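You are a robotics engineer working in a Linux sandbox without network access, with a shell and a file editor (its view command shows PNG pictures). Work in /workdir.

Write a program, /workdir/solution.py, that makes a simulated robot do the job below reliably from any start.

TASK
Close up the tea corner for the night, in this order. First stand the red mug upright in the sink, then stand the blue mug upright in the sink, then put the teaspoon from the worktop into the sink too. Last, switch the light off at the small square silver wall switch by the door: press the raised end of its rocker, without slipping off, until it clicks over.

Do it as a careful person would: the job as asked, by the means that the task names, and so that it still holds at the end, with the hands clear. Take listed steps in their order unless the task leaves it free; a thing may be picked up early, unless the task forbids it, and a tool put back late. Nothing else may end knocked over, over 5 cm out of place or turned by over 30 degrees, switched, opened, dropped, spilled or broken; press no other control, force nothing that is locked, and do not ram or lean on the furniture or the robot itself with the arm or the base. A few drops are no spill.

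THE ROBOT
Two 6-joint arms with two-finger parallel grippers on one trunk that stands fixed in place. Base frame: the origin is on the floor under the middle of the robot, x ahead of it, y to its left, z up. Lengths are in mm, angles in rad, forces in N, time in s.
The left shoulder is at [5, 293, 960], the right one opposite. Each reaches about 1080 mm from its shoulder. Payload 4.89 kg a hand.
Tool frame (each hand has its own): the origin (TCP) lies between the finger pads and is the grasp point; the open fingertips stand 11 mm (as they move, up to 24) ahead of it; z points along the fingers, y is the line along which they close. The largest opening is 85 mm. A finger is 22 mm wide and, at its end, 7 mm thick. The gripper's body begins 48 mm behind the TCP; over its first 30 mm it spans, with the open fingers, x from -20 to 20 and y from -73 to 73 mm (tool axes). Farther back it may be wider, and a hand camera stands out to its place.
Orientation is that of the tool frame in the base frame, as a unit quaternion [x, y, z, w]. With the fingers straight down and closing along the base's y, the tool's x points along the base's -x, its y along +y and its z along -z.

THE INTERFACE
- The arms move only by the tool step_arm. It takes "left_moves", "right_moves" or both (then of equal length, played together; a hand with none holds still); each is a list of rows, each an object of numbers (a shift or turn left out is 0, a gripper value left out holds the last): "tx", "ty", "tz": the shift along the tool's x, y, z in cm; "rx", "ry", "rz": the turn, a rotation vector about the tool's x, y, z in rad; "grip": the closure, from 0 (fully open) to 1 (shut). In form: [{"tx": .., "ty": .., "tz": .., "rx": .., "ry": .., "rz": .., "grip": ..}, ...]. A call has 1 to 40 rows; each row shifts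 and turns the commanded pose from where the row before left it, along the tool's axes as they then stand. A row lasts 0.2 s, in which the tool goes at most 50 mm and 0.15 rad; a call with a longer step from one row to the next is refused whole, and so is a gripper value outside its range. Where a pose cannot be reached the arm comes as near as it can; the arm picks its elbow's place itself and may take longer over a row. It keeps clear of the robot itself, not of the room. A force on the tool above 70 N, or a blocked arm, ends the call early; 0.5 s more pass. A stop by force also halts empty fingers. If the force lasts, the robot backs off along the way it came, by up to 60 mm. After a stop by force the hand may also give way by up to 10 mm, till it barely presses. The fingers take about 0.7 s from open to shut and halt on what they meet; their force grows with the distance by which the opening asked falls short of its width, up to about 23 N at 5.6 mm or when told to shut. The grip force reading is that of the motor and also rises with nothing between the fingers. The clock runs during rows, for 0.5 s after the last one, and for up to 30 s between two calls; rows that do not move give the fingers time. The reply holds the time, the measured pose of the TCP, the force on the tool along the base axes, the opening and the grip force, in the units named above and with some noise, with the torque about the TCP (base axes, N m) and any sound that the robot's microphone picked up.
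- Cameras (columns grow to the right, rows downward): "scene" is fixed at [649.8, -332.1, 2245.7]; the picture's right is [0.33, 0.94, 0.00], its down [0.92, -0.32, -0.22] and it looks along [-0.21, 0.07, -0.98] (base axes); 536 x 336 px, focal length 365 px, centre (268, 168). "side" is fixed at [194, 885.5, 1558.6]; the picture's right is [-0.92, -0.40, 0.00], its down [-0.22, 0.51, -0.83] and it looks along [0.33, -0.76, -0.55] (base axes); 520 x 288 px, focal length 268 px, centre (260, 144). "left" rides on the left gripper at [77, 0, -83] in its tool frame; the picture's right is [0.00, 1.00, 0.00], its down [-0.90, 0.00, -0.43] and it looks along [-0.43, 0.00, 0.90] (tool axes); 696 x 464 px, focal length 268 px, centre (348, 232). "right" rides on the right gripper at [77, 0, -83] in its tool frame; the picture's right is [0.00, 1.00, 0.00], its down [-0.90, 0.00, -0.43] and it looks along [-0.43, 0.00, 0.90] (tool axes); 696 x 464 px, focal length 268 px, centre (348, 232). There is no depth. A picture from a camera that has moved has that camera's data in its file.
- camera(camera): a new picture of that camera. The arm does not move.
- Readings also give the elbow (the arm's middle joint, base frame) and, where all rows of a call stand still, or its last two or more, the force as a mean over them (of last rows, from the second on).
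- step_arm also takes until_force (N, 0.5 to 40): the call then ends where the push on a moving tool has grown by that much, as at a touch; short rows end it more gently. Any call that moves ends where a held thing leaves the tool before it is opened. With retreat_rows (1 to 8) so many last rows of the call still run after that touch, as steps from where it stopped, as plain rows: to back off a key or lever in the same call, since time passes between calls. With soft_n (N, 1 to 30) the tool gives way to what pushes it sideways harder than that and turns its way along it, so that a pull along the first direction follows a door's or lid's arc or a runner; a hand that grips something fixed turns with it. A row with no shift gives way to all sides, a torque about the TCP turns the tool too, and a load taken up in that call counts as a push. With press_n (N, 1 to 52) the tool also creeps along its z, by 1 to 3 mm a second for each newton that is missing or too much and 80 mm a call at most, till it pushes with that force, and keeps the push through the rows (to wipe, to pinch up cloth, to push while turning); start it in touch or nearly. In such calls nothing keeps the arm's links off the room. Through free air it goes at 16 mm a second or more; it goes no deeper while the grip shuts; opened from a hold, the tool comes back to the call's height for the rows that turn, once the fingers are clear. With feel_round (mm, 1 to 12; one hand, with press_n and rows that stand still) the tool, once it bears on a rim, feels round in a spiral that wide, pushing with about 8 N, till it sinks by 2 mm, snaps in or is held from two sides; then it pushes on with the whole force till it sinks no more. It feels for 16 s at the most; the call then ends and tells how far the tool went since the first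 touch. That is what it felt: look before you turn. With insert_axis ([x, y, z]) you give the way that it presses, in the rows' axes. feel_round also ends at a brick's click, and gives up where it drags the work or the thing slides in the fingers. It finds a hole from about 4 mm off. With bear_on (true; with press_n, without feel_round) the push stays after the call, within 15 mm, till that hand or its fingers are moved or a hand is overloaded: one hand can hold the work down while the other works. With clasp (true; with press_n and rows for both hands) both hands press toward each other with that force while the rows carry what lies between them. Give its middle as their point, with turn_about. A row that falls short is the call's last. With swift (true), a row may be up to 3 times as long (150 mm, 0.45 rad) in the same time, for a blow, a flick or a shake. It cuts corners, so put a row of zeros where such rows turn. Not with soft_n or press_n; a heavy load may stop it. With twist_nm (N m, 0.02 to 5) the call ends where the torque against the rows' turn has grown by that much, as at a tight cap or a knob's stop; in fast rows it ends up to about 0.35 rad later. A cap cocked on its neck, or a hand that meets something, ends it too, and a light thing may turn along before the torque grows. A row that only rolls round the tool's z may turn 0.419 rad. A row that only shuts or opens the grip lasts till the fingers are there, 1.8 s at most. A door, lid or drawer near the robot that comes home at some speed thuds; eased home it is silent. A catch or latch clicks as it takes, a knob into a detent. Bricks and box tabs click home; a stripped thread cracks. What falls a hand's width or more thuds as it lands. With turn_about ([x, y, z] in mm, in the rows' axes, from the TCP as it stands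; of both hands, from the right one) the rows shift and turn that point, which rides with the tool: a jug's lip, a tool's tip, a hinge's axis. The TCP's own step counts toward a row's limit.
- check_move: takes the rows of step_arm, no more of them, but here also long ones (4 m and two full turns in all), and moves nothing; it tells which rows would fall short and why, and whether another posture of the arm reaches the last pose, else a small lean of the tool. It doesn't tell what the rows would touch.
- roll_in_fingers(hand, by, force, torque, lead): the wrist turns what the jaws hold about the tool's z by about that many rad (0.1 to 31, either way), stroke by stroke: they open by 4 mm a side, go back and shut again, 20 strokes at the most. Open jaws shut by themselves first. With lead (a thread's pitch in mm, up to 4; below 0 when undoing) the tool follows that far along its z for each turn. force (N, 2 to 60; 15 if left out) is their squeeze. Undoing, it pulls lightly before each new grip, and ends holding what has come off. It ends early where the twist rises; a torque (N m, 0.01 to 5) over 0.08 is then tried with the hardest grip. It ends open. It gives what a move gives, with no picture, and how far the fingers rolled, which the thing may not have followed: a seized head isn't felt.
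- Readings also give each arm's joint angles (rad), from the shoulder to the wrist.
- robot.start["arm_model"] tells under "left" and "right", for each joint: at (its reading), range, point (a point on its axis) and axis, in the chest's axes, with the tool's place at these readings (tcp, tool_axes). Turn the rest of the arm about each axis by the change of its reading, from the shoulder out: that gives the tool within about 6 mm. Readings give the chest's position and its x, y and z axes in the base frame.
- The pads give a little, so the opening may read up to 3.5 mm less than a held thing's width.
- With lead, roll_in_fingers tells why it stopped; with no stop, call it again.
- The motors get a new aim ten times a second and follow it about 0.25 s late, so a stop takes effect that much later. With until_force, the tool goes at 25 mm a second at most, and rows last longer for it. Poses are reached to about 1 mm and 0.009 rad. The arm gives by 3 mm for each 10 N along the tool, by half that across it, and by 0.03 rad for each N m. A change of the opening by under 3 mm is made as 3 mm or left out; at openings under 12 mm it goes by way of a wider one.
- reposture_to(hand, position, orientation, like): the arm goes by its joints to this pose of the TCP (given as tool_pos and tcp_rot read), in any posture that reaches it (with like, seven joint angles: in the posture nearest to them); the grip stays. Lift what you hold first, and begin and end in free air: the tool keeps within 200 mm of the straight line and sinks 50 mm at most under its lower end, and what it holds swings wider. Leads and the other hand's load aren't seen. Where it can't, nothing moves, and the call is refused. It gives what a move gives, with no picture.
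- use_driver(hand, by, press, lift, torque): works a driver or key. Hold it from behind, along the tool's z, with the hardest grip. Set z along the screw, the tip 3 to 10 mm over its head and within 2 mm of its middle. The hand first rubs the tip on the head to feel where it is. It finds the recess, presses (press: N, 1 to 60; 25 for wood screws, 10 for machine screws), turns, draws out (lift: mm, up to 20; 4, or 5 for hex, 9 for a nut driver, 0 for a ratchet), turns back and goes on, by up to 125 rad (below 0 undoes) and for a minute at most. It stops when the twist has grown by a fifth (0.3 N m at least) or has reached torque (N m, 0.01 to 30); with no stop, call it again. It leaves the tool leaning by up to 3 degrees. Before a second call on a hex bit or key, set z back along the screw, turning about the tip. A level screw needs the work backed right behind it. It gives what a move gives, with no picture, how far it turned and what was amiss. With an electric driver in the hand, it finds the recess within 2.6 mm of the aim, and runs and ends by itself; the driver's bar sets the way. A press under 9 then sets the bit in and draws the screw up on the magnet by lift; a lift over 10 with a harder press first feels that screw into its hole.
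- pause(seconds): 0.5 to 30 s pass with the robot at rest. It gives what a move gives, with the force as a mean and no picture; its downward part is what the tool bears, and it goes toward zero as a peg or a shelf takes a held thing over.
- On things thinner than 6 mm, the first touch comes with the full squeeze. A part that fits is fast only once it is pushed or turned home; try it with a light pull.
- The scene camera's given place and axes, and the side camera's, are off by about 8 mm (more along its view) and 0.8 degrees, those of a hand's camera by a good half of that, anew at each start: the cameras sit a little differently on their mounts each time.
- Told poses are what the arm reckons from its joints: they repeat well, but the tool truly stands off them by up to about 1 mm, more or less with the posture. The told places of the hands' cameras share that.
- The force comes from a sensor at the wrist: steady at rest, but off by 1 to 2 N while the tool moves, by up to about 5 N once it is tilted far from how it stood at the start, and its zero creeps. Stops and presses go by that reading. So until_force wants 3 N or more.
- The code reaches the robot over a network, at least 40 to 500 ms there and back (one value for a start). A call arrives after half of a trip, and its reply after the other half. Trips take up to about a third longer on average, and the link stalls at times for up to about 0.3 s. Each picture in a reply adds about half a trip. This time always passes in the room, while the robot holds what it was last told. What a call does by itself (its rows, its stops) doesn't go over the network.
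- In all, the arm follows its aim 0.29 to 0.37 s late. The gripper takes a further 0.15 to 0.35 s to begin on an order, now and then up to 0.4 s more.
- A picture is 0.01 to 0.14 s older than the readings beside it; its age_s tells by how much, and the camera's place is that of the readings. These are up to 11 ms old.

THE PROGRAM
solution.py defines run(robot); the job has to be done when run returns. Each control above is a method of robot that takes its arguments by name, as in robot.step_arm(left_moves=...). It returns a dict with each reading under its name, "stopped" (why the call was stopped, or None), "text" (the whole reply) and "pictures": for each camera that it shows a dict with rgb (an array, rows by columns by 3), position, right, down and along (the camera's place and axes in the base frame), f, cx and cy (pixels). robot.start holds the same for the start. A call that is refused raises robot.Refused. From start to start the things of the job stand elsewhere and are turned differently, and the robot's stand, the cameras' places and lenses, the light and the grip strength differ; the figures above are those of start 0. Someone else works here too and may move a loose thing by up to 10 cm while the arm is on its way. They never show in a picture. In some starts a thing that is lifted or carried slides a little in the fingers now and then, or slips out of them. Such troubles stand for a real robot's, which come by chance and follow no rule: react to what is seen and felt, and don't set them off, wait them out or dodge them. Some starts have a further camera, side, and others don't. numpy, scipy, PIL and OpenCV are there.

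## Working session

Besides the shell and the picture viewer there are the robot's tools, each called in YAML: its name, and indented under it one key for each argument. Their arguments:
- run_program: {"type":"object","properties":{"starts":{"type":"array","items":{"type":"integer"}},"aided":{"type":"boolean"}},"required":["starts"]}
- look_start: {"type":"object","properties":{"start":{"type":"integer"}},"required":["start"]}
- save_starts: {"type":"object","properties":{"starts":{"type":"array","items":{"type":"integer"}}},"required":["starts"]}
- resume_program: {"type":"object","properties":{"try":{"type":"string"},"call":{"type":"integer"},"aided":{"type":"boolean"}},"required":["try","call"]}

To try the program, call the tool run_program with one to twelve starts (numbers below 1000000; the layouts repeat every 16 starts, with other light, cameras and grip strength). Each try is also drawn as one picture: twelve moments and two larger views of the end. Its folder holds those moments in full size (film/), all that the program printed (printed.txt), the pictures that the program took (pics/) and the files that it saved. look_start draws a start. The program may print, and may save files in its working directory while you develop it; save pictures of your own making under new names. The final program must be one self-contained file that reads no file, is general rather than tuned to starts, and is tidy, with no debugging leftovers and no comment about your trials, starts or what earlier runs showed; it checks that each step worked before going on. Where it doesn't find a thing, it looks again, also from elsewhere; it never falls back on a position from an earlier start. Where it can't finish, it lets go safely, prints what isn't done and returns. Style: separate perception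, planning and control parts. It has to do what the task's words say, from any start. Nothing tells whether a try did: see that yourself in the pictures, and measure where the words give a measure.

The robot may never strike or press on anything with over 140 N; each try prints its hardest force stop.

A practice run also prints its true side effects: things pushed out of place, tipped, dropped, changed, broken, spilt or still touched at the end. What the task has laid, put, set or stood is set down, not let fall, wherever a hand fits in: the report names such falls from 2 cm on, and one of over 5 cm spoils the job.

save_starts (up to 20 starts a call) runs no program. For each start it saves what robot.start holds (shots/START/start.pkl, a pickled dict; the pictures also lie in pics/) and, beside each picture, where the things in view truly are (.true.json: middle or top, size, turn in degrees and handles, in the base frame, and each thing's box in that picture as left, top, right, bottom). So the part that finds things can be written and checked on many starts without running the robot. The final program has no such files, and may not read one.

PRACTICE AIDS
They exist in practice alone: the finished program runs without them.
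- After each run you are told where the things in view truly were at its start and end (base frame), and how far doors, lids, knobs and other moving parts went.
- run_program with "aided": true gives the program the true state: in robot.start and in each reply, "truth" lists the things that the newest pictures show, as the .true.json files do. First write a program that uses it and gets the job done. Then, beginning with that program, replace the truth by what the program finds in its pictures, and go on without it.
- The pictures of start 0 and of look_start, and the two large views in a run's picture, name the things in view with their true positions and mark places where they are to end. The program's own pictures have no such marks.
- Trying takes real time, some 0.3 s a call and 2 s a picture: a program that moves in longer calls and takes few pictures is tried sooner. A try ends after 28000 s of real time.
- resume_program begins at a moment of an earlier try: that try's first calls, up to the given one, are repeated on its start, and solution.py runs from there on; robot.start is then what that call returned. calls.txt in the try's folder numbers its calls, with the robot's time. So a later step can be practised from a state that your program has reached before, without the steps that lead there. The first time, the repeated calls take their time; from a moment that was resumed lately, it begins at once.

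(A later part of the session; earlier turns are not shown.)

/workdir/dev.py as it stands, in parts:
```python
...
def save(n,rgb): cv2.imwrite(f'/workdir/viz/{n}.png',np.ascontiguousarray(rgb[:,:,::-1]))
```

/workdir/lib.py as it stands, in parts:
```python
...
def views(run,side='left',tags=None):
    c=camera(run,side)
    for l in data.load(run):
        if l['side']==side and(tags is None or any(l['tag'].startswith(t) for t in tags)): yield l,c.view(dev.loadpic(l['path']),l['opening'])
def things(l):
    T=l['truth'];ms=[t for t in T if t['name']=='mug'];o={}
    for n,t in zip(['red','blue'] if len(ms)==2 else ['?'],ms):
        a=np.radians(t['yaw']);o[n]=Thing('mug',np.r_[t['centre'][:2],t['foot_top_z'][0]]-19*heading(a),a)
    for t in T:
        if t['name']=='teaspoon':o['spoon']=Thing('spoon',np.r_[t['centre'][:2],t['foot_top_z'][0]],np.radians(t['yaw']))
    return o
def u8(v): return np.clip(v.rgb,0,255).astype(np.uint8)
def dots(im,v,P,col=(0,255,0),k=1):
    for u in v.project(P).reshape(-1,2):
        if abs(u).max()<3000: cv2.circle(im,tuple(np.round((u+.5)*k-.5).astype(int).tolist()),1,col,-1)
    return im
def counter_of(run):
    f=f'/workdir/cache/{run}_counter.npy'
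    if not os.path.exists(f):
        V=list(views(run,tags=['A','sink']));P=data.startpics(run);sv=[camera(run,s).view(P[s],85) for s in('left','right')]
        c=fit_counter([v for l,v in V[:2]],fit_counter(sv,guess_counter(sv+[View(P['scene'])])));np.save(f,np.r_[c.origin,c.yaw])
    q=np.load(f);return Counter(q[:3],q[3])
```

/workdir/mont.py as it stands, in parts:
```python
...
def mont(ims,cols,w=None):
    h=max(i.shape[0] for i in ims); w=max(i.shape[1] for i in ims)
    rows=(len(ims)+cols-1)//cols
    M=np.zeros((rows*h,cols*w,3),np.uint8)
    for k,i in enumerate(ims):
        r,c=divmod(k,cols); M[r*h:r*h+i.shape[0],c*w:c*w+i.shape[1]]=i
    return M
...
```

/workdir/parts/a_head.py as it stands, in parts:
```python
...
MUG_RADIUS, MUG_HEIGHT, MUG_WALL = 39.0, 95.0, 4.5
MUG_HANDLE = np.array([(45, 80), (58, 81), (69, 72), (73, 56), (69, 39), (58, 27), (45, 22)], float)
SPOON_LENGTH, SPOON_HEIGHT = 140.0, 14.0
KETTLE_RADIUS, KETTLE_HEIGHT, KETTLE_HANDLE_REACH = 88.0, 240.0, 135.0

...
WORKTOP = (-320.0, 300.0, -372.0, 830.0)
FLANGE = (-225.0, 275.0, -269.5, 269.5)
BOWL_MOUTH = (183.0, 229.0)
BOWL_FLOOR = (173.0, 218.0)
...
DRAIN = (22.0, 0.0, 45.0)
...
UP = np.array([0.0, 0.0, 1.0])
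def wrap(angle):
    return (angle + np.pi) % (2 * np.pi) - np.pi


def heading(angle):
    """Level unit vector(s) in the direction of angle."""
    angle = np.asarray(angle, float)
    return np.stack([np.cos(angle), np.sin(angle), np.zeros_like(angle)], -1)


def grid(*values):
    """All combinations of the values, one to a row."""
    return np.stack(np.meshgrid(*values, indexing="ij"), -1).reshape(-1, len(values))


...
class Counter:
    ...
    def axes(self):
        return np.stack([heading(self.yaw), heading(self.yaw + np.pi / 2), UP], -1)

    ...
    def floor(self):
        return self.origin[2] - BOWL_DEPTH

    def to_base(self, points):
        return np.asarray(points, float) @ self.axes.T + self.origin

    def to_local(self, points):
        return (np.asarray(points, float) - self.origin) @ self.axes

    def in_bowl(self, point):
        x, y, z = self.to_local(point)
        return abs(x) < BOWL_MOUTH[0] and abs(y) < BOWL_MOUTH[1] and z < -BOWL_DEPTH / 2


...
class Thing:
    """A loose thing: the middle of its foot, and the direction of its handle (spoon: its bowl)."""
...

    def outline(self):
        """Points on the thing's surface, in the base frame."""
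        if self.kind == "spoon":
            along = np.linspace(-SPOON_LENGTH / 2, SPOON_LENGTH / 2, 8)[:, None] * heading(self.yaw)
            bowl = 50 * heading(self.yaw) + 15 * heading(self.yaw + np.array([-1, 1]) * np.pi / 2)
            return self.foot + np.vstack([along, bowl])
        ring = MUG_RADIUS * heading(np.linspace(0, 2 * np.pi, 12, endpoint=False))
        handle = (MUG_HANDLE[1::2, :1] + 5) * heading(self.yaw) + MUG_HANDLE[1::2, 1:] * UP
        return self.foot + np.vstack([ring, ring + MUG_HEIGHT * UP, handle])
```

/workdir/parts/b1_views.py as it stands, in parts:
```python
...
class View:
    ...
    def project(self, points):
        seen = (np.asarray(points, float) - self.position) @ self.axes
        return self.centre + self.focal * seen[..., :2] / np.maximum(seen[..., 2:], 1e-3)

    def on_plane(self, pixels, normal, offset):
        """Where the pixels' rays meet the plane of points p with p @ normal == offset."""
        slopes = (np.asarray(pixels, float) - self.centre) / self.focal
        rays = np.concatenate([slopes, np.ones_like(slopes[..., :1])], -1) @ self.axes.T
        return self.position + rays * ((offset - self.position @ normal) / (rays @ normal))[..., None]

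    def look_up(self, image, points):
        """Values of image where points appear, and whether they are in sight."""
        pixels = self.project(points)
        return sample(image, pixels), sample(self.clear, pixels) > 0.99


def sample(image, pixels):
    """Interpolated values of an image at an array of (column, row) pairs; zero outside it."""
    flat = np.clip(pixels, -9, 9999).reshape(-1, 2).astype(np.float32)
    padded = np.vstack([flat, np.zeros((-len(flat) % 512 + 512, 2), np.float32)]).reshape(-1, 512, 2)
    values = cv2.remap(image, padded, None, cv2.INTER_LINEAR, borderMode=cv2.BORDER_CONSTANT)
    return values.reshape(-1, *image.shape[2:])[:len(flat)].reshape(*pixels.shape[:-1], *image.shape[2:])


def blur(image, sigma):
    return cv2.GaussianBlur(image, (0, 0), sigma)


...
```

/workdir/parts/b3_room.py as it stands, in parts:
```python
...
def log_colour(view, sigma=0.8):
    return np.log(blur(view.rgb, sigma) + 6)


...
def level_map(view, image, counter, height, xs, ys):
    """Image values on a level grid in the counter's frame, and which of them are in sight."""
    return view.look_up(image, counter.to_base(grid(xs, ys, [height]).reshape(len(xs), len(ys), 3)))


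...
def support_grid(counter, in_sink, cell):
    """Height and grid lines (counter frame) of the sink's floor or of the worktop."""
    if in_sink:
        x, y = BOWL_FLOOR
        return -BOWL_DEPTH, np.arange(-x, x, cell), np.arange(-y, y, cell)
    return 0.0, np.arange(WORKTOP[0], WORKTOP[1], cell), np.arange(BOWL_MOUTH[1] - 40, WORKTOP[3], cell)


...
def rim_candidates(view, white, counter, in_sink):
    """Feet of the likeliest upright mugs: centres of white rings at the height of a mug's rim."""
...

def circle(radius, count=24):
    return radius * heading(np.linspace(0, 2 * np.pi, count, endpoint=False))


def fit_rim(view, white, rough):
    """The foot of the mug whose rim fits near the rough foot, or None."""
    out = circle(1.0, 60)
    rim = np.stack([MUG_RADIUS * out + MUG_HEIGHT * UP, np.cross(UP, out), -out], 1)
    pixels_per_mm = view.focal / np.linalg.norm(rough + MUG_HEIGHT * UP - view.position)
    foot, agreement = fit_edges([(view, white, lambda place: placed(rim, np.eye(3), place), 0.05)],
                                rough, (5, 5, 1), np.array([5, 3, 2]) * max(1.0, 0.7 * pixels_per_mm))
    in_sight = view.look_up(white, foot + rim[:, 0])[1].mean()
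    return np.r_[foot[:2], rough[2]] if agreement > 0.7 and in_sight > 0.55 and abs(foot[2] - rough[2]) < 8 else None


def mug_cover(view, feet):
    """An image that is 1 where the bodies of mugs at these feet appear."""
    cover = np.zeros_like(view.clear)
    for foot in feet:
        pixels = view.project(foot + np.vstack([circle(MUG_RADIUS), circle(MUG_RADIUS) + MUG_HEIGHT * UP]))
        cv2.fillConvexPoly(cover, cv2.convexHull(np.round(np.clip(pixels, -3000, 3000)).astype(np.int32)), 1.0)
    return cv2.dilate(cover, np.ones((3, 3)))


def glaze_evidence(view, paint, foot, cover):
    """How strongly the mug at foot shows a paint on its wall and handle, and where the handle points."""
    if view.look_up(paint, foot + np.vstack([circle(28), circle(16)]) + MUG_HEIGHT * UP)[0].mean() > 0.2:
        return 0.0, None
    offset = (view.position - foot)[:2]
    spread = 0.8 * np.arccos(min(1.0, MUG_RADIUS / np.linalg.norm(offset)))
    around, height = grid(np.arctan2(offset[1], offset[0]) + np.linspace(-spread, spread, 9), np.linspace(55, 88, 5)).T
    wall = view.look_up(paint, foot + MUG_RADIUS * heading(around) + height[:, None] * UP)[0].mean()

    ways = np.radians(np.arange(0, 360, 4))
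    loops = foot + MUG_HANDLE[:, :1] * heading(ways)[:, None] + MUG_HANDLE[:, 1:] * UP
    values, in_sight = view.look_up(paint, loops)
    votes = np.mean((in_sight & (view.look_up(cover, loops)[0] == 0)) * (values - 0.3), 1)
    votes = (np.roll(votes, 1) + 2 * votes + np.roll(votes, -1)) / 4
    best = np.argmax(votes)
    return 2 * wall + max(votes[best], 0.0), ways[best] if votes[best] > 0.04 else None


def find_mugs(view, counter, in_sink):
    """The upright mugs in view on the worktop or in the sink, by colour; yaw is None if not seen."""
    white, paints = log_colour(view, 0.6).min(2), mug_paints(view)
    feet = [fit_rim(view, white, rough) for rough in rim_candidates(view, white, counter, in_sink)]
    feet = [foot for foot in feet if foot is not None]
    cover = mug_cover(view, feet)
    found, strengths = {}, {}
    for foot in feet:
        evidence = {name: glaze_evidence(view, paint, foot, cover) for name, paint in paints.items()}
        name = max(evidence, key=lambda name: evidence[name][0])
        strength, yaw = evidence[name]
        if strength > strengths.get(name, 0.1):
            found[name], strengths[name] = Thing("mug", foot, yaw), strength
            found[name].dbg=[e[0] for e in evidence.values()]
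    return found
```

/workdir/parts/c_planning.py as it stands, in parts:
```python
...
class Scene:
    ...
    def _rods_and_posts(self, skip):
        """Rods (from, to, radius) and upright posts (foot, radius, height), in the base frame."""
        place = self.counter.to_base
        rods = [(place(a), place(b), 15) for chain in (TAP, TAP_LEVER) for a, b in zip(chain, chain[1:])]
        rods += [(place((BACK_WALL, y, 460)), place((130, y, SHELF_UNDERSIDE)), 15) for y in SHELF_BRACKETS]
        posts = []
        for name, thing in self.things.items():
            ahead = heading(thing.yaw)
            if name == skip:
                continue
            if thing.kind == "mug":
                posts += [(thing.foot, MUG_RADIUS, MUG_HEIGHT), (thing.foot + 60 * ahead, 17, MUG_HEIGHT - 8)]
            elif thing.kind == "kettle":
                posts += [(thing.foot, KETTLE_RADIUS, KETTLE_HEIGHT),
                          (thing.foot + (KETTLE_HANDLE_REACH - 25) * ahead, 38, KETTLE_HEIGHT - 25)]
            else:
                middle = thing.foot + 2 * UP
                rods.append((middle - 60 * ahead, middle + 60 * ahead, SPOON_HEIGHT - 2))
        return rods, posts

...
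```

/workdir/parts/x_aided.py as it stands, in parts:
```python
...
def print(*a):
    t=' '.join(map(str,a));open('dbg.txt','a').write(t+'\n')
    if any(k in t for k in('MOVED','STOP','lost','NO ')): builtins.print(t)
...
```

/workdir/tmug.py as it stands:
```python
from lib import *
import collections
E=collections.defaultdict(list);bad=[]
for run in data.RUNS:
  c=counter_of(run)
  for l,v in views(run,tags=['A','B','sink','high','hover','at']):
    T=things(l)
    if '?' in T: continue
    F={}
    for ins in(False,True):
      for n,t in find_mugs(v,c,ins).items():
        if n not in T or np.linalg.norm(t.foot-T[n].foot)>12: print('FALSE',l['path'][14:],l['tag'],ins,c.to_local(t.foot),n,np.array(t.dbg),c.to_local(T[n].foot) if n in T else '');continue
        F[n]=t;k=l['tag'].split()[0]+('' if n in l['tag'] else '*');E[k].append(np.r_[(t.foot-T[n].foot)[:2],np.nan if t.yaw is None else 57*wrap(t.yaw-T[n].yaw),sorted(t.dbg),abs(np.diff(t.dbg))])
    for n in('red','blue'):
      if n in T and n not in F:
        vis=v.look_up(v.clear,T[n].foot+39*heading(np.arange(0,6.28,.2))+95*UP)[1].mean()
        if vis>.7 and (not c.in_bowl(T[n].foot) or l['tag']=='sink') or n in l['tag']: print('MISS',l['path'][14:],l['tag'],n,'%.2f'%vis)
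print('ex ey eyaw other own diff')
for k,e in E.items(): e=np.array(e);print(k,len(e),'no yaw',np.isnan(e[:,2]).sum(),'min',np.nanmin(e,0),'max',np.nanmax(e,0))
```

```bash
cd /workdir; cat > t.py <<'E'
from lib import *
ims=[]
for run,k in[('006_start4','017'),('006_start5','043'),('007_start6','017'),('007_start15','016')]:
  c=counter_of(run)
  for l,v in views(run,tags=['at']):
    if k not in l['path'][-14:]: continue
    T=things(l);n=l['tag'][3:];white=log_colour(v,.6).min(2);im=u8(v)
    R=rim_candidates(v,white,c,False);print([(r-T[n].foot).round() for r in R],fit_rim(v,white,T[n].foot))
    for t in T.values(): dots(im,v,t.foot+circle(39,60)+95*UP)
    ims.append(im)
dev.save('m',dev.mont(ims,2))
E
python t.py
```

```text
[array([-63.,  43.,  -0.]), array([ 372., -265.,   -0.]), array([-63., 133.,  -0.]), array([-60., -55.,  -0.]), array([-9., 71., -0.])] [536.82 357.51 910.  ]
[array([-44.,  63.,  -1.]), array([-124.,   87.,   -1.]), array([ 8., 15., -1.]), array([-114.,  177.,   -1.]), array([-98., 351.,  -1.])] None
[array([181.,  -1.,  -0.]), array([-3.,  1., -0.]), array([51., 29., -0.]), array([57., 71., -0.]), array([-35.,  85.,  -0.])] [557.67 172.57 910.  ]
[array([ 68., 161.,  -1.]), array([-6., -3., -1.]), array([30., 69., -1.]), array([-84.,   7.,  -1.]), array([-38.,  91.,  -1.])] [594.39 193.25 910.  ]
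```

View /workdir/viz/m.png

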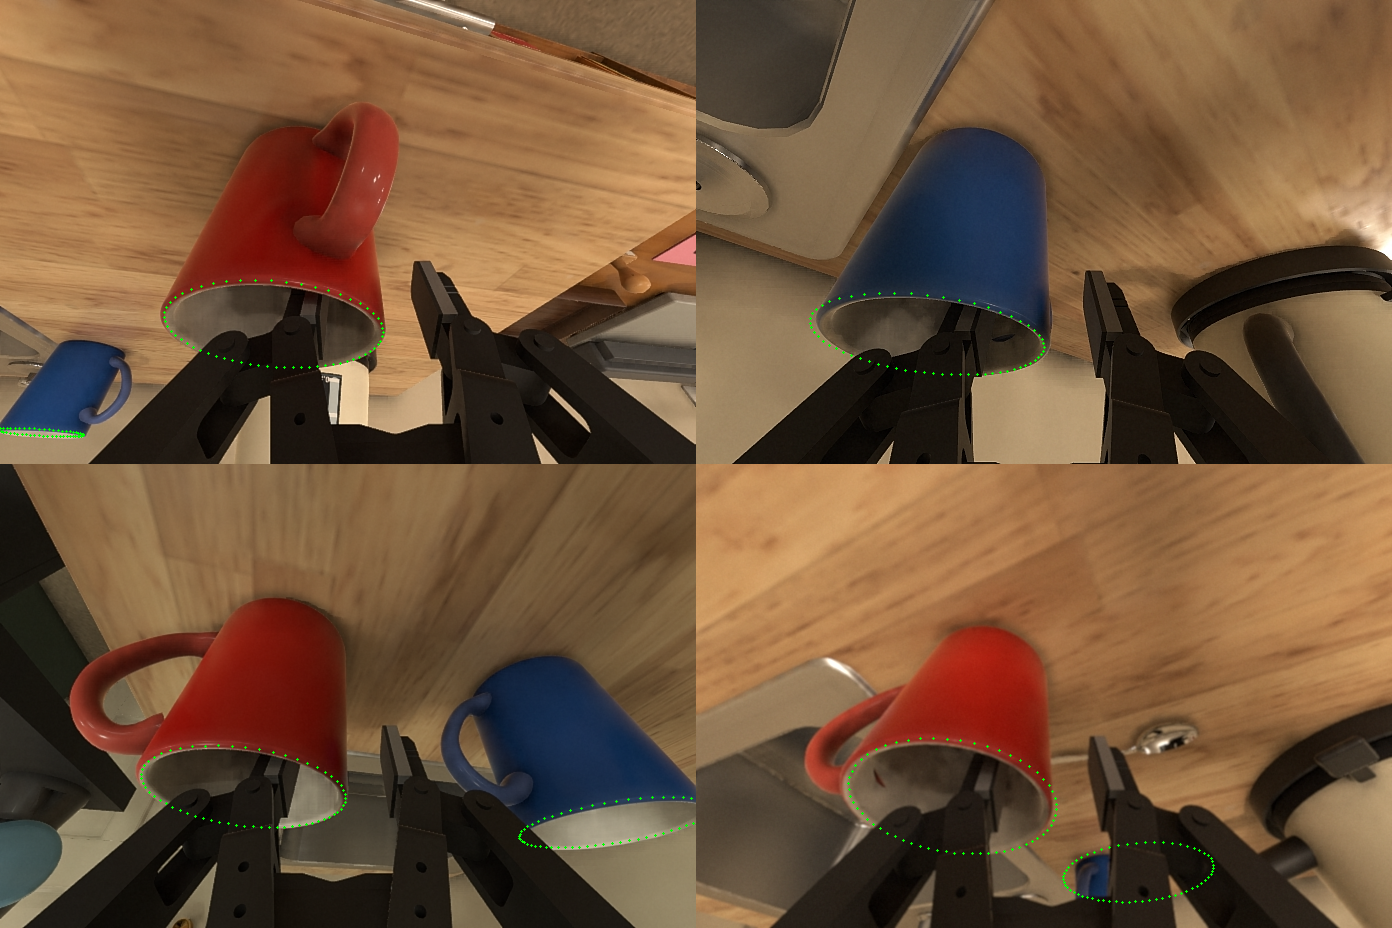

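```bash
cd /workdir
cat > t.py <<'E'
from lib import *
rows=[]
for run in data.RUNS[:14]:
  V=list(views(run,tags=['B','high spoon','hover spoon','sink']));row=[]
  for tag in('B','high spoon','hover spoon','sink'):
    l,v=[x for x in V if x[0]['tag']==tag][-1];T=things(l)
    if 'spoon' not in T: row.append(np.zeros((60,180,3),np.uint8));continue
    s=T['spoon'];a,b=np.meshgrid(np.arange(-90,90),np.arange(-30,30))
    P=s.foot+a[...,None]*heading(s.yaw)+b[...,None]*heading(s.yaw+np.pi/2)+8*UP
    row.append(np.clip(v.look_up(v.rgb,P)[0],0,255).astype(np.uint8))
  rows.append(np.hstack(row))
dev.save('m',cv2.resize(np.vstack(rows),None,fx=1.7,fy=1.7,interpolation=cv2.INTER_CUBIC))
E
python t.py
```

```text
(no output)
```

View /workdir/viz/m.png

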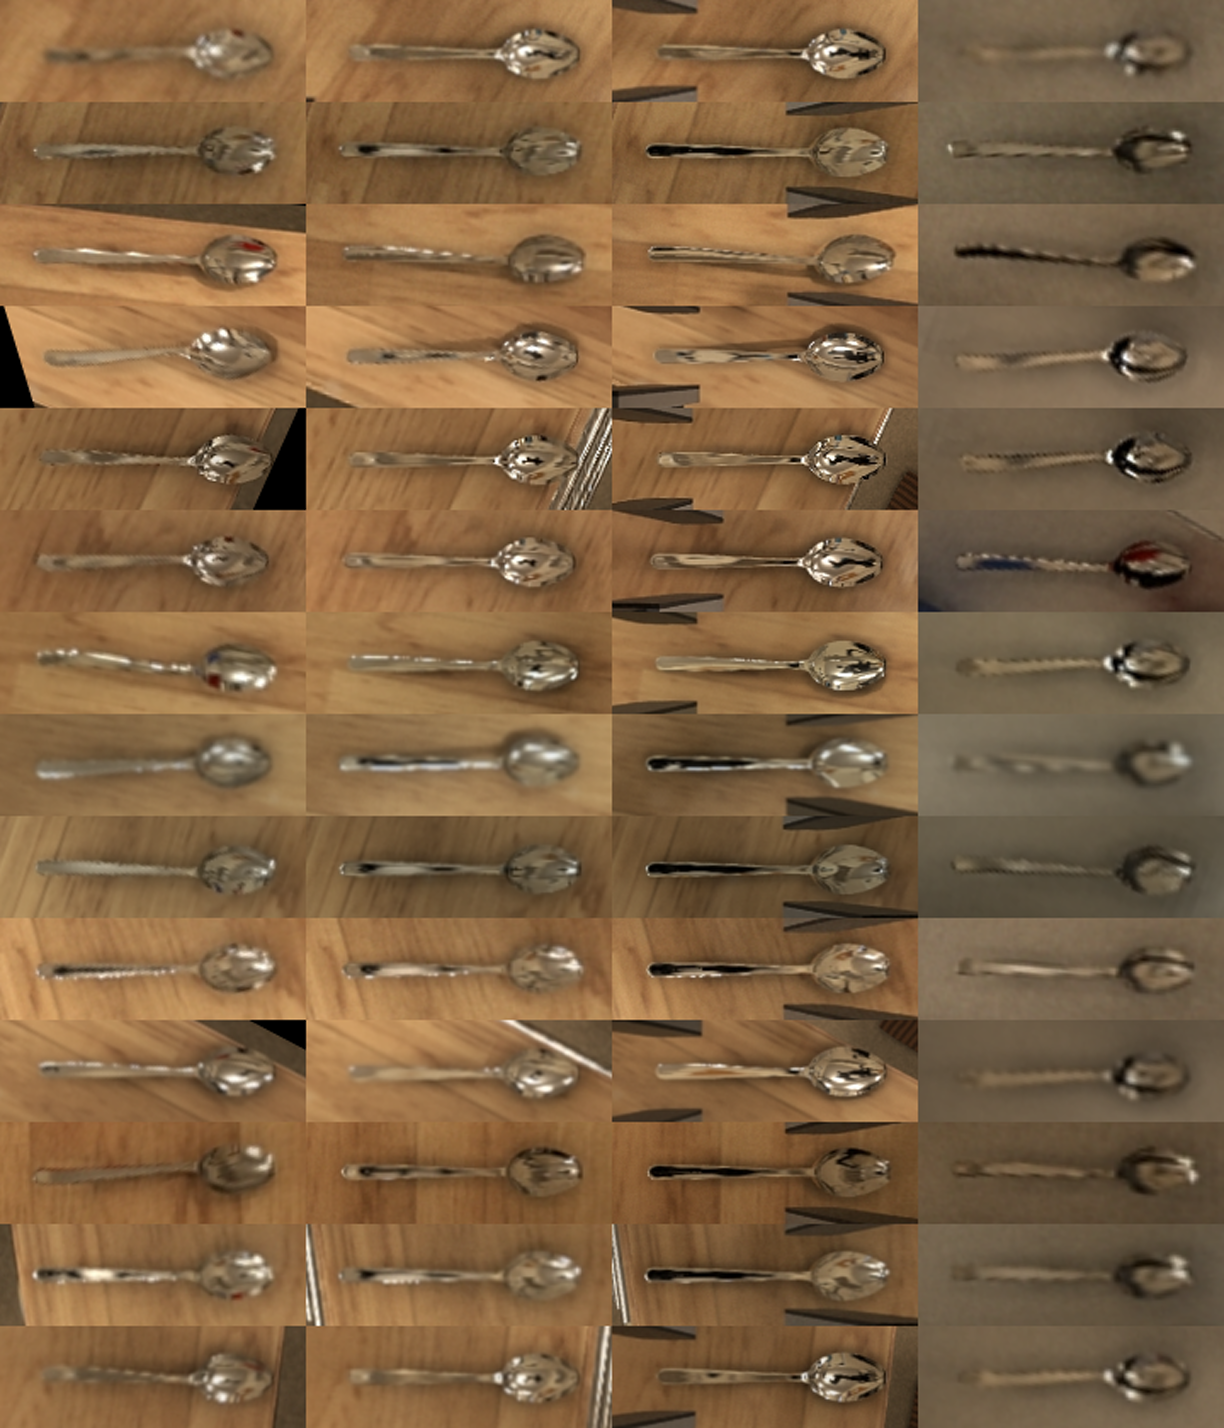

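```bash
cd /workdir; python - <<'E'
s=open('/workdir/parts/b3_room.py').read()
a=s.index('def mug_cover');b=s.index('def glaze_evidence')
s=s[:a]+s[b:]
a=s.index('def circle');b=s.index('def fit_rim')
circ=s[a:b];s=s[:a]+s[b:]
s=s.replace('cover = mug_cover(view, feet)','cover = view.cover([(foot, MUG_RADIUS, MUG_HEIGHT) for foot in feet])')
s=s.replace('''    in_sight = view.look_up(white, foot + rim[:, 0])[1].mean()
    return np.r_[foot[:2], rough[2]] if agreement > 0.7 and in_sight > 0.55 and abs(foot[2] - rough[2]) < 8 else None
''','''    sight = view.position - foot - MUG_HEIGHT * UP
    well_seen = view.look_up(white, foot + rim[:, 0])[1].mean() > 0.55 and sight[2] > 0.42 * np.linalg.norm(sight)
    return np.r_[foot[:2], rough[2]] if well_seen and agreement > 0.7 and abs(foot[2] - rough[2]) < 8 else None
''')
s+='''

def find_kettle(views, counter):
    """The kettle, known by its dark round base under a light body, or None."""
    _, xs, ys = support_grid(counter, False, 4.0)
    feet = counter.to_base(grid(xs, ys, [0.0]))
    darks = [np.clip((60 - blur(view.rgb.max(2), 1.0)) / 20, 0, 1) for view in views]
    parts = [(grid(np.linspace(-1.2, 1.2, 9), [KETTLE_RADIUS - 1], [8, 20]), 1),
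             (grid(np.linspace(-1.2, 1.2, 9), [KETTLE_RADIUS + 12], [0]), 0),
             (grid(np.linspace(-0.7, 0.7, 5), [72], [60, 110, 160]), 0)]
    scores = np.ones(len(feet))
    for points, dark_there in parts:
        hits, count = np.zeros((2, len(feet)))
        for view, dark in zip(views, darks):
            facing = np.arctan2(*(view.position - feet).T[1::-1])[:, None]
            values, in_sight = view.look_up(dark, feet[:, None] + points[:, 1:2] * heading(facing + points[:, 0])
                                            + points[:, 2:] * UP)
            hits += np.sum(in_sight * (1 - np.abs(values - dark_there)), 1)
            count += in_sight.sum(1)
        scores *= hits / np.maximum(count, len(points))
    if scores.max() < 0.5:
        return None
    foot = feet[np.argmax(scores)]
    foot = feet[(scores > 0.9 * scores.max()) & (np.linalg.norm(feet - foot, axis=1) < 20)].mean(0)
    ways, votes = np.radians(np.arange(0, 360, 5)), 0
    bars = foot + (KETTLE_HANDLE_REACH - 12) * heading(ways)[:, None] + np.linspace(75, 175, 6)[:, None] * UP
    for view, dark in zip(views, darks):
        values, in_sight = view.look_up(dark, bars)
        in_sight &= view.look_up(view.cover([(foot, KETTLE_RADIUS, 25), (foot, 72, KETTLE_HEIGHT)]), bars)[0] == 0
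        beyond = counter.to_local(view.on_plane(view.project(bars), UP, counter.top))[..., 1] > WORKTOP[3]
        votes = votes + np.sum((in_sight & ~beyond) * (values - 0.3), 1)
    global DBG;DBG=(scores.max(),np.sort(scores[np.linalg.norm(feet-foot,axis=1)>30])[-1],votes.max(),np.sort(votes[abs(wrap(ways-ways[votes.argmax()]))>.4])[-1])
    return Thing("kettle", foot, ways[np.argmax(votes)])
'''
open('/workdir/parts/b3_room.py','w').write(s)
s=open('/workdir/parts/a_head.py').read()
s=s.replace('def grid(*values):',circ+'def grid(*values):')
s=s.replace('KETTLE_RADIUS, KETTLE_HEIGHT, KETTLE_HANDLE_REACH = 88.0, 240.0, 135.0','KETTLE_RADIUS, KETTLE_HEIGHT, KETTLE_HANDLE_REACH = 89.0, 240.0, 140.0')
s=s.replace('''    def outline(self):''','''    def posts(self):
        """Upright cylinders (foot, radius, height) that enclose a mug or the kettle."""
        if self.kind == "kettle":
            handle, switch = (KETTLE_HANDLE_REACH - 30) * heading(self.yaw), 100 * heading(self.yaw - np.pi / 3)
            return [(self.foot, KETTLE_RADIUS, KETTLE_HEIGHT), (self.foot + handle, 38, KETTLE_HEIGHT - 25),
                    (self.foot + switch, 24, 50)]
        if self.kind == "spoon":
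            return []
        if self.yaw is None:
            return [(self.foot, MUG_RADIUS, MUG_HEIGHT), (self.foot, 77, MUG_HEIGHT - 8)]
        return [(self.foot, MUG_RADIUS, MUG_HEIGHT), (self.foot + 60 * heading(self.yaw), 17, MUG_HEIGHT - 8)]

    def outline(self):''')
open('/workdir/parts/a_head.py','w').write(s)
s=open('/workdir/parts/b1_views.py').read()
s=s.replace('''        return sample(image, pixels), sample(self.clear, pixels) > 0.99
''','''        return sample(image, pixels), sample(self.clear, pixels) > 0.99

    def cover(self, posts):
        """An image that is 1 where upright cylinders (foot, radius, height) appear."""
        cover = np.zeros_like(self.clear)
        for foot, radius, height in posts:
            points = foot + np.vstack([circle(radius), circle(radius) + height * UP])
            points = points[(points - self.position) @ self.axes[:, 2] > 10]
            if len(points):
                cv2.fillConvexPoly(cover, cv2.convexHull(np.round(self.project(points)).astype(np.int32)), 1.0)
        return cv2.dilate(cover, np.ones((3, 3)))
''')
open('/workdir/parts/b1_views.py','w').write(s)
s=open('/workdir/parts/c_planning.py').read()
a=s.index('        for name, thing in self.things.items():');b=s.index('        return rods, posts')
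s=s[:a]+'''        for name, thing in self.things.items():
            if name == skip:
                continue
            posts += thing.posts()
            if thing.kind == "spoon":
                middle, half = thing.foot + 2 * UP, 60 * heading(thing.yaw)
                rods.append((middle - half, middle + half, SPOON_HEIGHT - 2))
'''+s[b:]
open('/workdir/parts/c_planning.py','w').write(s)
E
cat > t.py <<'E'
from lib import *
import lib
for run in data.RUNS:
  c=counter_of(run);V=[v for l,v in views(run,tags=['A','B'])][:2]
  t=time.time();k=find_kettle(V,c);print(run,k and (c.to_local(k.foot),round(57.3*k.yaw)),np.array(lib.DBG),'%.1f'%(time.time()-t))
E
python t.py
```

```text
005_start1 (array([ 66., 603.,   0.]), 265) [0.84 0.36 7.15 1.36] 0.3
006_start2 (array([ 63.56, 602.33,  -0.  ]), 265) [0.83 0.34 4.2  2.  ] 0.3
006_start3 (array([ 64., 603.,   0.]), 265) [0.82 0.31 5.6  1.45] 0.3
006_start4 (array([ 64., 603.,   0.]), 265) [0.83 0.29 4.2  1.2 ] 0.3
006_start5 (array([ 63.56, 602.33,   0.  ]), 265) [0.81 0.32 5.6  2.2 ] 0.3
006_start12 (array([ 61.6, 601.8,   0. ]), 265) [0.88 0.31 4.2  1.47] 0.3
006_start7 (array([ 63.5, 603. ,   0. ]), 265) [0.82 0.29 4.86 1.99] 0.3
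007_start0 (array([ 60.67, 601.67,   0.  ]), 265) [0.88 0.32 4.2  1.54] 0.3
007_start6 (array([ 62.29, 602.14,   0.  ]), 265) [0.84 0.32 4.9  2.16] 0.3
007_start8 (array([ 63.2, 602.6,   0. ]), 265) [0.85 0.31 4.2  1.87] 0.3
007_start9 (array([ 63.43, 602.71,   0.  ]), 270) [0.79 0.29 4.96 1.23] 0.3
007_start10 (array([ 62.29, 603.86,  -0.  ]), 265) [0.83 0.3  5.6  2.2 ] 0.3
007_start11 (array([ 62.29, 603.86,   0.  ]), 265) [0.84 0.29 5.6  2.19] 0.3
007_start13 (array([ 64.  , 603.86,   0.  ]), 260) [0.83 0.3  4.2  2.07] 0.3
007_start14 (array([ 64.67, 601.67,   0.  ]), 265) [0.85 0.3  4.2  1.7 ] 0.3
007_start15 (array([ 64.8, 602.6,   0. ]), 265) [0.8  0.3  4.07 1.2 ] 0.3
007_start17 (array([ 64.8, 602.6,   0. ]), 265) [0.87 0.31 4.2  1.2 ] 0.3
007_start20 (array([ 62.29, 602.14,  -0.  ]), 265) [0.84 0.35 4.2  1.91] 0.3
007_start28 (array([ 64.67, 603.67,   0.  ]), 265) [0.78 0.28 4.04 1.  ] 0.3
```

```bash
cd /workdir; python - <<'E'
s=open('/workdir/parts/b3_room.py').read()
s=s.replace("[KETTLE_RADIUS - 1], [8, 20]), 1)","[KETTLE_RADIUS - 4], [2, 20]), 1)").replace("[KETTLE_RADIUS + 12], [0]","[KETTLE_RADIUS + 5], [0]")
a=s.index('    global DBG')
s=s[:a]+'''    return Thing("kettle", foot, np.angle(np.exp(1j * ways[votes >= votes.max() - 0.5]).sum()))


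class SpoonSearch:
    """Looks for a spoon's shape where a view differs from the bare worktop or the sink's bare floor."""

    CELL, LYING_HEIGHT = 1.5, 8.0

    def __init__(self, view, counter, in_sink, others):
        self.counter = counter
        self.level, self.xs, self.ys = support_grid(counter, in_sink, self.CELL)
        height = self.level + self.LYING_HEIGHT
        logs, usable = level_map(view, log_colour(view, 0.5), counter, height, self.xs, self.ys)
        cover = view.cover([post for thing in others for post in thing.posts()])
        usable &= level_map(view, cover, counter, height, self.xs, self.ys)[0] == 0
        x, y = np.meshgrid(self.xs, self.ys, indexing="ij")
        if in_sink:
            points = counter.to_base(np.stack([x, y, np.full_like(x, height)], -1))
            over = counter.to_local(view.on_plane(view.project(points), UP, counter.top))
            usable &= (np.abs(over[..., :2]) < np.array(BOWL_MOUTH) - 4).all(-1)
            usable &= np.hypot(x - DRAIN[0], y - DRAIN[1]) > DRAIN[2]
            steel = np.ones_like(usable)
        else:
            steel = (x > FLANGE[0] - 6) & (y < FLANGE[3] + 6)
            usable &= ~(steel & (x > BOWL_MOUTH[0] - 15)) & ~((x > -BOWL_MOUTH[0] - 6) & (y < BOWL_MOUTH[1] + 6))
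        light = self._off_median(logs[..., 1], usable)
        grey = -self._off_median(logs[..., 0] - logs[..., 2], usable)
        odd = np.where(steel, np.abs(light) / 0.18, np.maximum(grey / 0.2, (np.abs(light) - 0.2) / 0.3))
        self.usable = usable.astype(np.float32)
        self.odd = blur(np.clip(odd, 0, 1).astype(np.float32) * self.usable, 0.7)

    @staticmethod
    def _off_median(values, usable):
        if not usable.any():
            return values
        centred = np.where(usable, values - np.median(values[usable]), 0)
        coded = np.clip(128 + 100 * centred, 0, 255).astype(np.uint8)
        return centred - (cv2.medianBlur(coded, 37) - 128.0) / 100

    def _match(self, places):
        """For places (x and y of the bowl, yaw): how well both bowl and handle stand out."""
        ring, flank = circle(1.0, 16)[:, :2], np.linspace(-114, -28, 22)
        bowl = np.vstack([ring * (19, 11), ring[::2] * (9, 5)]), np.vstack([ring[:7], ring[10:]]) * (29, 21)
        handle = grid(flank, [-2, 0, 2]), np.vstack([grid(flank, [-10, 10]), grid([-128, -136], [-2, 2])])
        cos, sin = np.cos(places[:, 2:]), np.sin(places[:, 2:])

        def mean_over(points):
            x = places[:, :1] + cos * points[:, 0] - sin * points[:, 1]
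            y = places[:, 1:2] + sin * points[:, 0] + cos * points[:, 1]
            cells = np.stack([y - self.ys[0], x - self.xs[0]], -1) / self.CELL
            return sample(self.odd, cells).mean(1), sample(self.usable, cells).mean(1)

        scores = []
        for inside, outside in (bowl, handle):
            (on, on_share), (off, off_share) = mean_over(inside), mean_over(outside)
            scores.append(on / np.maximum(on_share, 0.75) - (off + 0.02) / (off_share + 0.02))
        return np.sqrt(np.maximum(scores[0], 0) * np.maximum(scores[1], 0))

    def best(self):
        """The spoon, or None."""
        blobs = blur(self.odd, 9 / self.CELL) - blur(self.odd, 22 / self.CELL)
        peaks = np.argwhere((blobs == cv2.dilate(blobs, np.ones((15, 15)))) & (blobs > 0.04))
        matches = []
        for i, j in sorted(peaks, key=lambda peak: -blobs[tuple(peak)])[:12]:
            place = np.array([self.xs[i], self.ys[j], 0.0])
            for shifts, turns in ((np.arange(-6, 7, 3), np.arange(-np.pi, np.pi, 0.05)),
                                  (np.arange(-3, 3.1, 0.75), np.arange(-0.06, 0.061, 0.01))):
                places = place + grid(shifts, shifts, turns)
                scores = self._match(places)
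                place = places[np.argmax(scores)]
            matches.append((scores.max(), *place))
        score, x, y, yaw = max(matches, default=(0, 0, 0, 0))
        self.dbg=sorted(matches)[::-1]
        if score < 0.25:
            return None
        foot = self.counter.to_base(np.array([x, y, self.level]) - SPOON_BOWL_AT * heading(yaw))
        return Thing("spoon", foot, self.counter.yaw + yaw)
'''
open('/workdir/parts/b3_room.py','w').write(s)
s=open('/workdir/parts/a_head.py').read()
s=s.replace('SPOON_LENGTH, SPOON_HEIGHT = 140.0, 14.0','SPOON_LENGTH, SPOON_HEIGHT, SPOON_BOWL_AT = 140.0, 14.0, 47.0').replace('bowl = 50 * heading','bowl = SPOON_BOWL_AT * heading')
open('/workdir/parts/a_head.py','w').write(s)
E
python t.py 2>&1| head -0; cat > tspoon.py <<'E'
from lib import *
import collections
E=collections.defaultdict(list);FP=[]
for run in data.RUNS:
  c=counter_of(run);V=list(views(run));k=find_kettle([v for l,v in V[:2]],c);print(c.to_local(k.foot)[:2].round(),round(57.3*k.yaw),end=' ');K={}
  for l,v in V:
    T=things(l);K.update({n:t for n,t in T.items() if n!='?'})
    if l['tag'].split()[0] not in('A','B','sink','high','hover') and l['tag']!='at spoon':continue
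    ins=l['tag']=='sink';s=K.get('spoon')
    t0=time.time();S=SpoonSearch(v,c,ins,[k]+[K[n] for n in('red','blue') if n in K]);t=S.best();t0=time.time()-t0
    good=t and s and np.linalg.norm(t.foot-s.foot)<15 and abs(wrap(t.yaw-s.yaw))<.2
    others=[m for m in S.dbg if s is None or np.linalg.norm(c.to_base((m[1],m[2],S.level))-s.foot)>75]
    if others: FP.append((others[0][0],l['path'][14:],l['tag'],np.round(others[0][1:3])))
    if good: e=t.foot-s.foot;E[l['tag']].append([e@heading(s.yaw),e@heading(s.yaw+1.571),57*wrap(t.yaw-s.yaw),S.dbg[0][0],t0])
    elif s and c.in_bowl(s.foot)==ins:
      P=s.outline()+8*UP;vis=sample(S.usable,(c.to_local(P)[:,1::-1]-[S.ys[0],S.xs[0]])/S.CELL).mean()
      if vis>.65 or 'spoon' in l['tag']: print('\nMISS',l['path'][14:],l['tag'],'%.2f'%vis,np.array(S.dbg[:1]),c.to_local(s.foot+47*heading(s.yaw))[:2],'%.2f'%s.yaw,end='')
print()
for k,e in E.items(): e=np.array(e);print(k,len(e),'min',e.min(0),'max',e.max(0))
for f in sorted(FP,key=lambda f:-f[0])[:12]: print('%.2f'%f[0],*f[1:])
E
time python tspoon.py 2>&1 | tail -50
```

```text
[ 61. 604.] -90 
MISS 005_start1/pics/088_left.png sink 1.00 [[  0.42 167.5  148.     1.52]] [-56.49 140.22] 2.79[ 58. 603.] -93 
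MISS 006_start2/pics/091_left.png sink 1.00 [[   0.55 -126.5   212.5     3.08]] [ 56.14 128.35] 0.00[ 58. 603.] -93 
MISS 006_start3/pics/067_left.png hover spoon 0.60 [[   0.46 -267.5   351.     -1.65]] [-271.08  326.85] -1.68[ 59. 602.] -93 
MISS 006_start4/pics/091_left.png sink 1.00 [[   0.55  164.5  -182.     -1.54]] [-55.03 141.02] 2.79[ 58. 602.] -90 [ 59. 602.] -93 
MISS 006_start12/pics/014_left.png hover red 0.80 [[   0.37 -175.25  244.5     3.04]] [-211.2   689.47] 2.72
MISS 006_start12/pics/092_left.png sink 1.00 [[   0.56 -134.    211.75    3.12]] [-134.66  -15.23] -2.09[ 58. 603.] -90 
MISS 006_start7/pics/089_left.png sink 1.00 [[  0.57 166.   175.75   1.55]] [-54.79 142.68] 2.79[ 55. 602.] -93 
MISS 007_start0/pics/039_left.png hover blue 0.90 [[   0.58 -226.25  558.75   -1.66]] [-211.18  659.58] 1.36
MISS 007_start0/pics/089_left.png sink 1.00 [[  0.56 168.25 163.     1.54]] [ 56.17 126.99] 0.02[ 57. 602.] -90 
MISS 007_start6/pics/092_left.png sink 1.00 [[  0.57 166.   157.75   1.58]] [ 52.76 108.97] -0.35[ 58. 603.] -90 
MISS 007_start8/pics/091_left.png sink 1.00 [[  0.54 166.75 157.75   1.57]] [ 32.88 122.73] -0.02[ 58. 604.] -85 
MISS 007_start9/pics/091_left.png sink 1.00 [[  0.5  166.75  53.5   -1.54]] [-53.7  144.65] 2.79[ 56. 604.] -93 
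MISS 007_start10/pics/071_left.png at spoon 0.30 [[  0.37 -86.   427.5   -0.06]] [-27.87 426.01] -0.02[ 58. 603.] -93 
MISS 007_start11/pics/092_left.png sink 1.00 [[  0.51 169.   160.     1.5 ]] [ 58.76 125.95] 0.00[ 59. 602.] -93 
MISS 007_start13/pics/093_left.png sink 1.00 [[   0.51 -120.5   210.25    3.12]] [-54.19 141.17] 2.79[ 60. 603.] -93 [ 59. 604.] -93 
MISS 007_start15/pics/090_left.png sink 1.00 [[   0.45 -115.25  -62.     -1.61]] [-55.18 128.13] 3.12[ 59. 602.] -93 
MISS 007_start17/pics/089_left.png sink 1.00 [[  0.5  166.    67.75  -1.52]] [-55.34 142.87] 2.79[ 56. 603.] -93 [ 58. 603.] -93 
MISS 007_start28/pics/011_left.png high red 0.70 [[  0.41 -42.5  270.    -0.02]] [-207.96  688.77] 2.72
MISS 007_start28/pics/097_left.png sink 1.00 [[  0.55 166.    82.    -1.55]] [-135.69  -14.68] -2.11
B 19 min [-6.43 -2.33 -3.76  0.65  0.15] max [6.53 3.33 4.3  0.94 0.28]
A 17 min [-4.27 -2.3  -3.44  0.55  0.15] max [4.58 3.33 4.23 0.91 0.3 ]
high spoon 21 min [-2.89 -1.89 -1.78  0.63  0.14] max [5.84 1.64 3.66 0.92 0.26]
hover spoon 20 min [-3.08 -1.64 -1.21  0.74  0.14] max [4.39 2.08 2.52 0.91 0.26]
at spoon 19 min [-5.64 -1.92 -1.24  0.55  0.13] max [6.39 1.9  2.59 0.75 0.25]
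high red 12 min [-4.7  -2.67 -3.35  0.66  0.14] max [4.08 1.67 3.59 0.91 0.29]
hover red 8 min [-6.58 -3.37 -9.9   0.41  0.16] max [3.03 1.44 4.16 0.9  0.28]
sink 5 min [-2.09 -3.62 -1.88  0.52  0.14] max [8.06 1.77 3.01 0.57 0.25]
high blue 3 min [-0.6  -3.82  1.45  0.67  0.16] max [7.37 0.95 3.44 0.76 0.26]
hover blue 1 min [ 7.68 -0.24  3.44  0.64  0.16] max [ 7.68 -0.24  3.44  0.64  0.16]
0.69 006_start4/pics/041_left.png hover blue [-139.  262.]
0.69 007_start14/pics/072_left.png hover spoon [100. 824.]
0.68 006_start7/pics/038_left.png high blue [-180.  263.]
0.64 006_start5/pics/009_left.png sink [159. 185.]
0.63 006_start3/pics/072_left.png hover spoon [-316.  467.]
0.63 006_start4/pics/068_left.png hover spoon [-316.  365.]
0.62 007_start15/pics/064_left.png high spoon [-109.  274.]
0.62 007_start20/pics/019_left.png hover red [ -0. 275.]
0.62 006_start7/pics/040_left.png hover blue [-150.  266.]
0.62 007_start20/pics/045_left.png hover blue [-164.  262.]
0.59 006_start4/pics/014_left.png hover red [124. 239.]
0.59 007_start11/pics/038_left.png high blue [-103.  262.]
real	1m8.475s
user	1m12.500s
sys	0m3.505s
```

```bash
cd /workdir; python - <<'E'
s=open('/workdir/parts/b3_room.py').read()
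a=s.index('class SpoonSearch')
s=s[:a]+'''class SpoonSearch:
    """Looks for a spoon's shape where a view differs from the bare worktop or the sink's bare floor.

    With `before`, an earlier view from the same place, only what has changed since then counts;
    that lets the search take in the flange, the drain and the floor's edges too.
    """

    CELL, LYING_HEIGHT = 1.5, 8.0

    def __init__(self, view, counter, in_sink, others, before=None):
        self.counter = counter
        self.level, self.xs, self.ys = support_grid(counter, in_sink, self.CELL)
        points = grid(self.xs, self.ys, [self.level + self.LYING_HEIGHT]).reshape(len(self.xs), len(self.ys), 3)
        x, y, points = points[..., 0], points[..., 1], counter.to_base(points)
        logs, usable = view.look_up(log_colour(view, 0.5), points)
        usable &= view.look_up(view.cover([post for thing in others for post in thing.posts()]), points)[0] == 0
        if in_sink:
            over = counter.to_local(view.on_plane(view.project(points), UP, counter.top))
            usable &= (np.abs(over[..., :2]) < np.array(BOWL_MOUTH) - 4).all(-1)
            steel = np.ones_like(usable)
            plain = ((np.hypot(x - DRAIN[0], y - DRAIN[1]) > DRAIN[2])
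                     & (np.abs(x) < BOWL_FLOOR[0] - 25) & (np.abs(y) < BOWL_FLOOR[1] - 25))
        else:
            steel = (x > FLANGE[0] - 8) & (y < FLANGE[3] + 8)
            plain = ~steel & (x > WORKTOP[0] + 6) & (x < WORKTOP[1] - 25) & (y < WORKTOP[3] - 8)
        if before is None:
            usable &= plain
        light, warm = self._off_median(logs[..., 1], usable), self._off_median(logs[..., 0] - logs[..., 2], usable)
        odd = np.where(steel, np.abs(light) / 0.15, np.maximum(-warm / 0.2, (np.abs(light) - 0.2) / 0.3))
        if before is not None:
            change = logs - before.look_up(log_colour(before, 0.5), points)[0]
            change = np.max([np.abs(self._off_median(change[..., k], usable)) for k in (0, 2)], 0)
            odd = np.minimum(odd, (change - 0.03) / 0.1)
        self.usable = usable.astype(np.float32)
        self.odd = blur(np.clip(odd, 0, 1).astype(np.float32) * self.usable, 0.7)

    @staticmethod
    def _off_median(values, usable):
        if not usable.any():
            return values
        centred = np.where(usable, values - np.median(values[usable]), 0)
        coded = np.clip(128 + 100 * centred, 0, 255).astype(np.uint8)
        return centred - (cv2.medianBlur(coded, 37) - 128.0) / 100

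    def _match(self, places):
        """For places (x and y of the bowl, yaw): how well both bowl and handle stand out."""
        cos, sin = np.cos(places[:, 2:]), np.sin(places[:, 2:])

        def means(points):
            x = places[:, :1] + cos * points[:, 0] - sin * points[:, 1]
            y = places[:, 1:2] + sin * points[:, 0] + cos * points[:, 1]
            cells = np.stack([y - self.ys[0], x - self.xs[0]], -1) / self.CELL
            return sample(self.odd, cells).mean(1), sample(self.usable, cells).mean(1)

        def on(points):
            odd, usable = means(points)
            return odd / np.maximum(usable, 0.75)

        def off(points):
            odd, usable = means(points)
            return (odd + 0.04) / (usable + 0.08)

        arc, stem = heading(np.linspace(0.35, np.pi - 0.35, 9))[:, :2], np.linspace(-114, -28, 22)
        halves = [on(arc * (19, 11 * side)) - off(arc * (29, 21 * side)) for side in (-1, 1)]
        flanks = [off(np.vstack([grid(stem, [10 * side]), grid([-127, -133], [0])])) for side in (-1, 1)]
        bowl = (np.minimum(*halves) + sum(halves)) / 3
        handle = on(grid(stem, [-2, 0, 2])) - (np.maximum(*flanks) + sum(flanks)) / 3
        return np.sqrt(np.maximum(bowl, 0) * np.maximum(handle, 0))

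    def best(self):
        """The spoon, or None."""
        blobs = blur(self.odd, 9 / self.CELL) - blur(self.odd, 22 / self.CELL)
        peaks = np.argwhere((blobs == cv2.dilate(blobs, np.ones((15, 15)))) & (blobs > 0.04))
        matches = []
        for i, j in sorted(peaks, key=lambda peak: -blobs[tuple(peak)])[:12]:
            place = np.array([self.xs[i], self.ys[j], 0.0])
            for shifts, turns in ((np.arange(-9, 10, 3), np.arange(-np.pi, np.pi, 0.06)),
                                  (np.arange(-3, 3.1, 0.75), np.arange(-0.06, 0.061, 0.01))):
                places = place + grid(shifts, shifts, turns)
                scores = self._match(places)
                place = places[np.argmax(scores)]
            matches.append((scores.max(), *place))
        score, x, y, yaw = max(matches, default=(0, 0, 0, 0))
        self.dbg=sorted(matches)[::-1]
        if score < 0.25:
            return None
        foot = self.counter.to_base(np.array([x, y, self.level]) - SPOON_BOWL_AT * heading(yaw))
        return Thing("spoon", foot, self.counter.yaw + yaw)
'''
open('/workdir/parts/b3_room.py','w').write(s)
s=open('/workdir/tspoon.py').read()
s=s.replace("if n in K]);t=S.best()","if n in K],prev if ins and len(sys.argv)>1 else None);t=S.best();prev=v if ins else prev").replace("K={}","K={};prev=None").replace("print(c.to_local(k.foot)[:2].round(),round(57.3*k.yaw),end=' ');","")
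s=s.replace("    t0=time.time();S=","    if len(sys.argv)>1 and not ins: continue\n    t0=time.time();S=")
open('/workdir/tspoon.py','w').write(s)
E
python tspoon.py 2>&1 | tail -40 & python tspoon.py 1 > /tmp/o2 2>&1; wait; tail -22 /tmp/o2
```

```text
MISS 006_start3/pics/067_left.png hover spoon 0.60 [[   0.34 -272.    357.75   -1.72]] [-271.08  326.85] -1.68
MISS 006_start12/pics/014_left.png hover red 0.80 [[   0.28 -119.    810.75   -0.11]] [-211.2   689.47] 2.72
MISS 006_start12/pics/092_left.png sink 0.99 [[  0.33 -71.    82.75   0.93]] [-134.66  -15.23] -2.09
MISS 007_start10/pics/071_left.png at spoon 0.30 [[  0.17 -87.5  430.5    0.01]] [-27.87 426.01] -0.02
B 19 min [-4.87 -2.33 -4.33  0.6   0.32] max [4.86 2.22 4.3  0.9  0.4 ]
A 16 min [-8.2  -1.97 -3.76  0.68  0.33] max [3.38 1.33 3.44 0.87 0.39]
high spoon 21 min [-4.37 -1.89 -1.64  0.75  0.32] max [5.17 1.64 3.09 0.89 0.39]
hover spoon 20 min [-3.31 -1.51 -1.21  0.7   0.26] max [4.48 1.45 2.02 0.86 0.42]
at spoon 19 min [-6.26 -1.7  -1.21  0.46  0.17] max [4.89 2.05 2.59 0.71 0.36]
sink 18 min [-12.88  -4.55  -2.56   0.29   0.26] max [5.78 4.04 2.12 0.54 0.38]
high red 14 min [-6.55 -3.35 -3.35  0.27  0.32] max [3.36 2.05 3.16 0.87 0.42]
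hover red 8 min [ -6.58  -3.37 -11.04   0.35   0.31] max [3.03 1.44 4.16 0.85 0.37]
high blue 3 min [-3.99 -5.11  0.64  0.61  0.35] max [4.02 0.81 3.44 0.69 0.38]
hover blue 2 min [-3.07 -3.74  2.92  0.38  0.36] max [-0.98  0.32  4.01  0.56  0.38]
0.40 006_start5/pics/090_left.png sink [ 63. 182.]
0.39 007_start17/pics/089_left.png sink [ 65. 182.]
0.37 006_start4/pics/009_left.png sink [-128.  182.]
0.37 007_start15/pics/062_left.png sink [-114.  -60.]
0.37 006_start4/pics/036_left.png sink [-128.  182.]
0.36 007_start6/pics/036_left.png sink [-130. -183.]
0.36 007_start20/pics/009_left.png sink [-126.  182.]
0.36 006_start5/pics/009_left.png sink [-128.  182.]
0.36 007_start6/pics/092_left.png sink [-128. -183.]
0.35 007_start17/pics/061_left.png sink [ 60. 182.]
0.35 007_start10/pics/067_left.png hover spoon [-283.  458.]
0.35 007_start6/pics/063_left.png sink [-126. -183.]

MISS 005_start1/pics/088_left.png sink 1.00 [[  0.29   1.   118.75  -0.23]] [-56.49 140.22] 2.79
MISS 007_start9/pics/091_left.png sink 1.00 [[  0.36  13.75 116.5   -0.22]] [-53.7  144.65] 2.79
sink 17 min [-6.13 -3.91 -2.35  0.36  0.31] max [12.18  7.17  8.6   0.6   0.39]
0.38 007_start14/pics/035_left.png sink [ 162. -179.]
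0.37 006_start4/pics/009_left.png sink [-128.  182.]
0.36 007_start20/pics/009_left.png sink [-126.  182.]
0.36 006_start5/pics/009_left.png sink [-128.  182.]
0.35 007_start14/pics/009_left.png sink [-130.  182.]
0.35 007_start14/pics/067_left.png sink [ 163. -178.]
0.35 007_start20/pics/040_left.png sink [ 162. -174.]
0.34 007_start17/pics/009_left.png sink [-130. -183.]
0.34 007_start10/pics/009_left.png sink [-128. -183.]
0.33 007_start28/pics/009_left.png sink [129. 182.]
0.33 007_start0/pics/009_left.png sink [-130.  182.]
0.33 007_start6/pics/009_left.png sink [-130.  182.]
```

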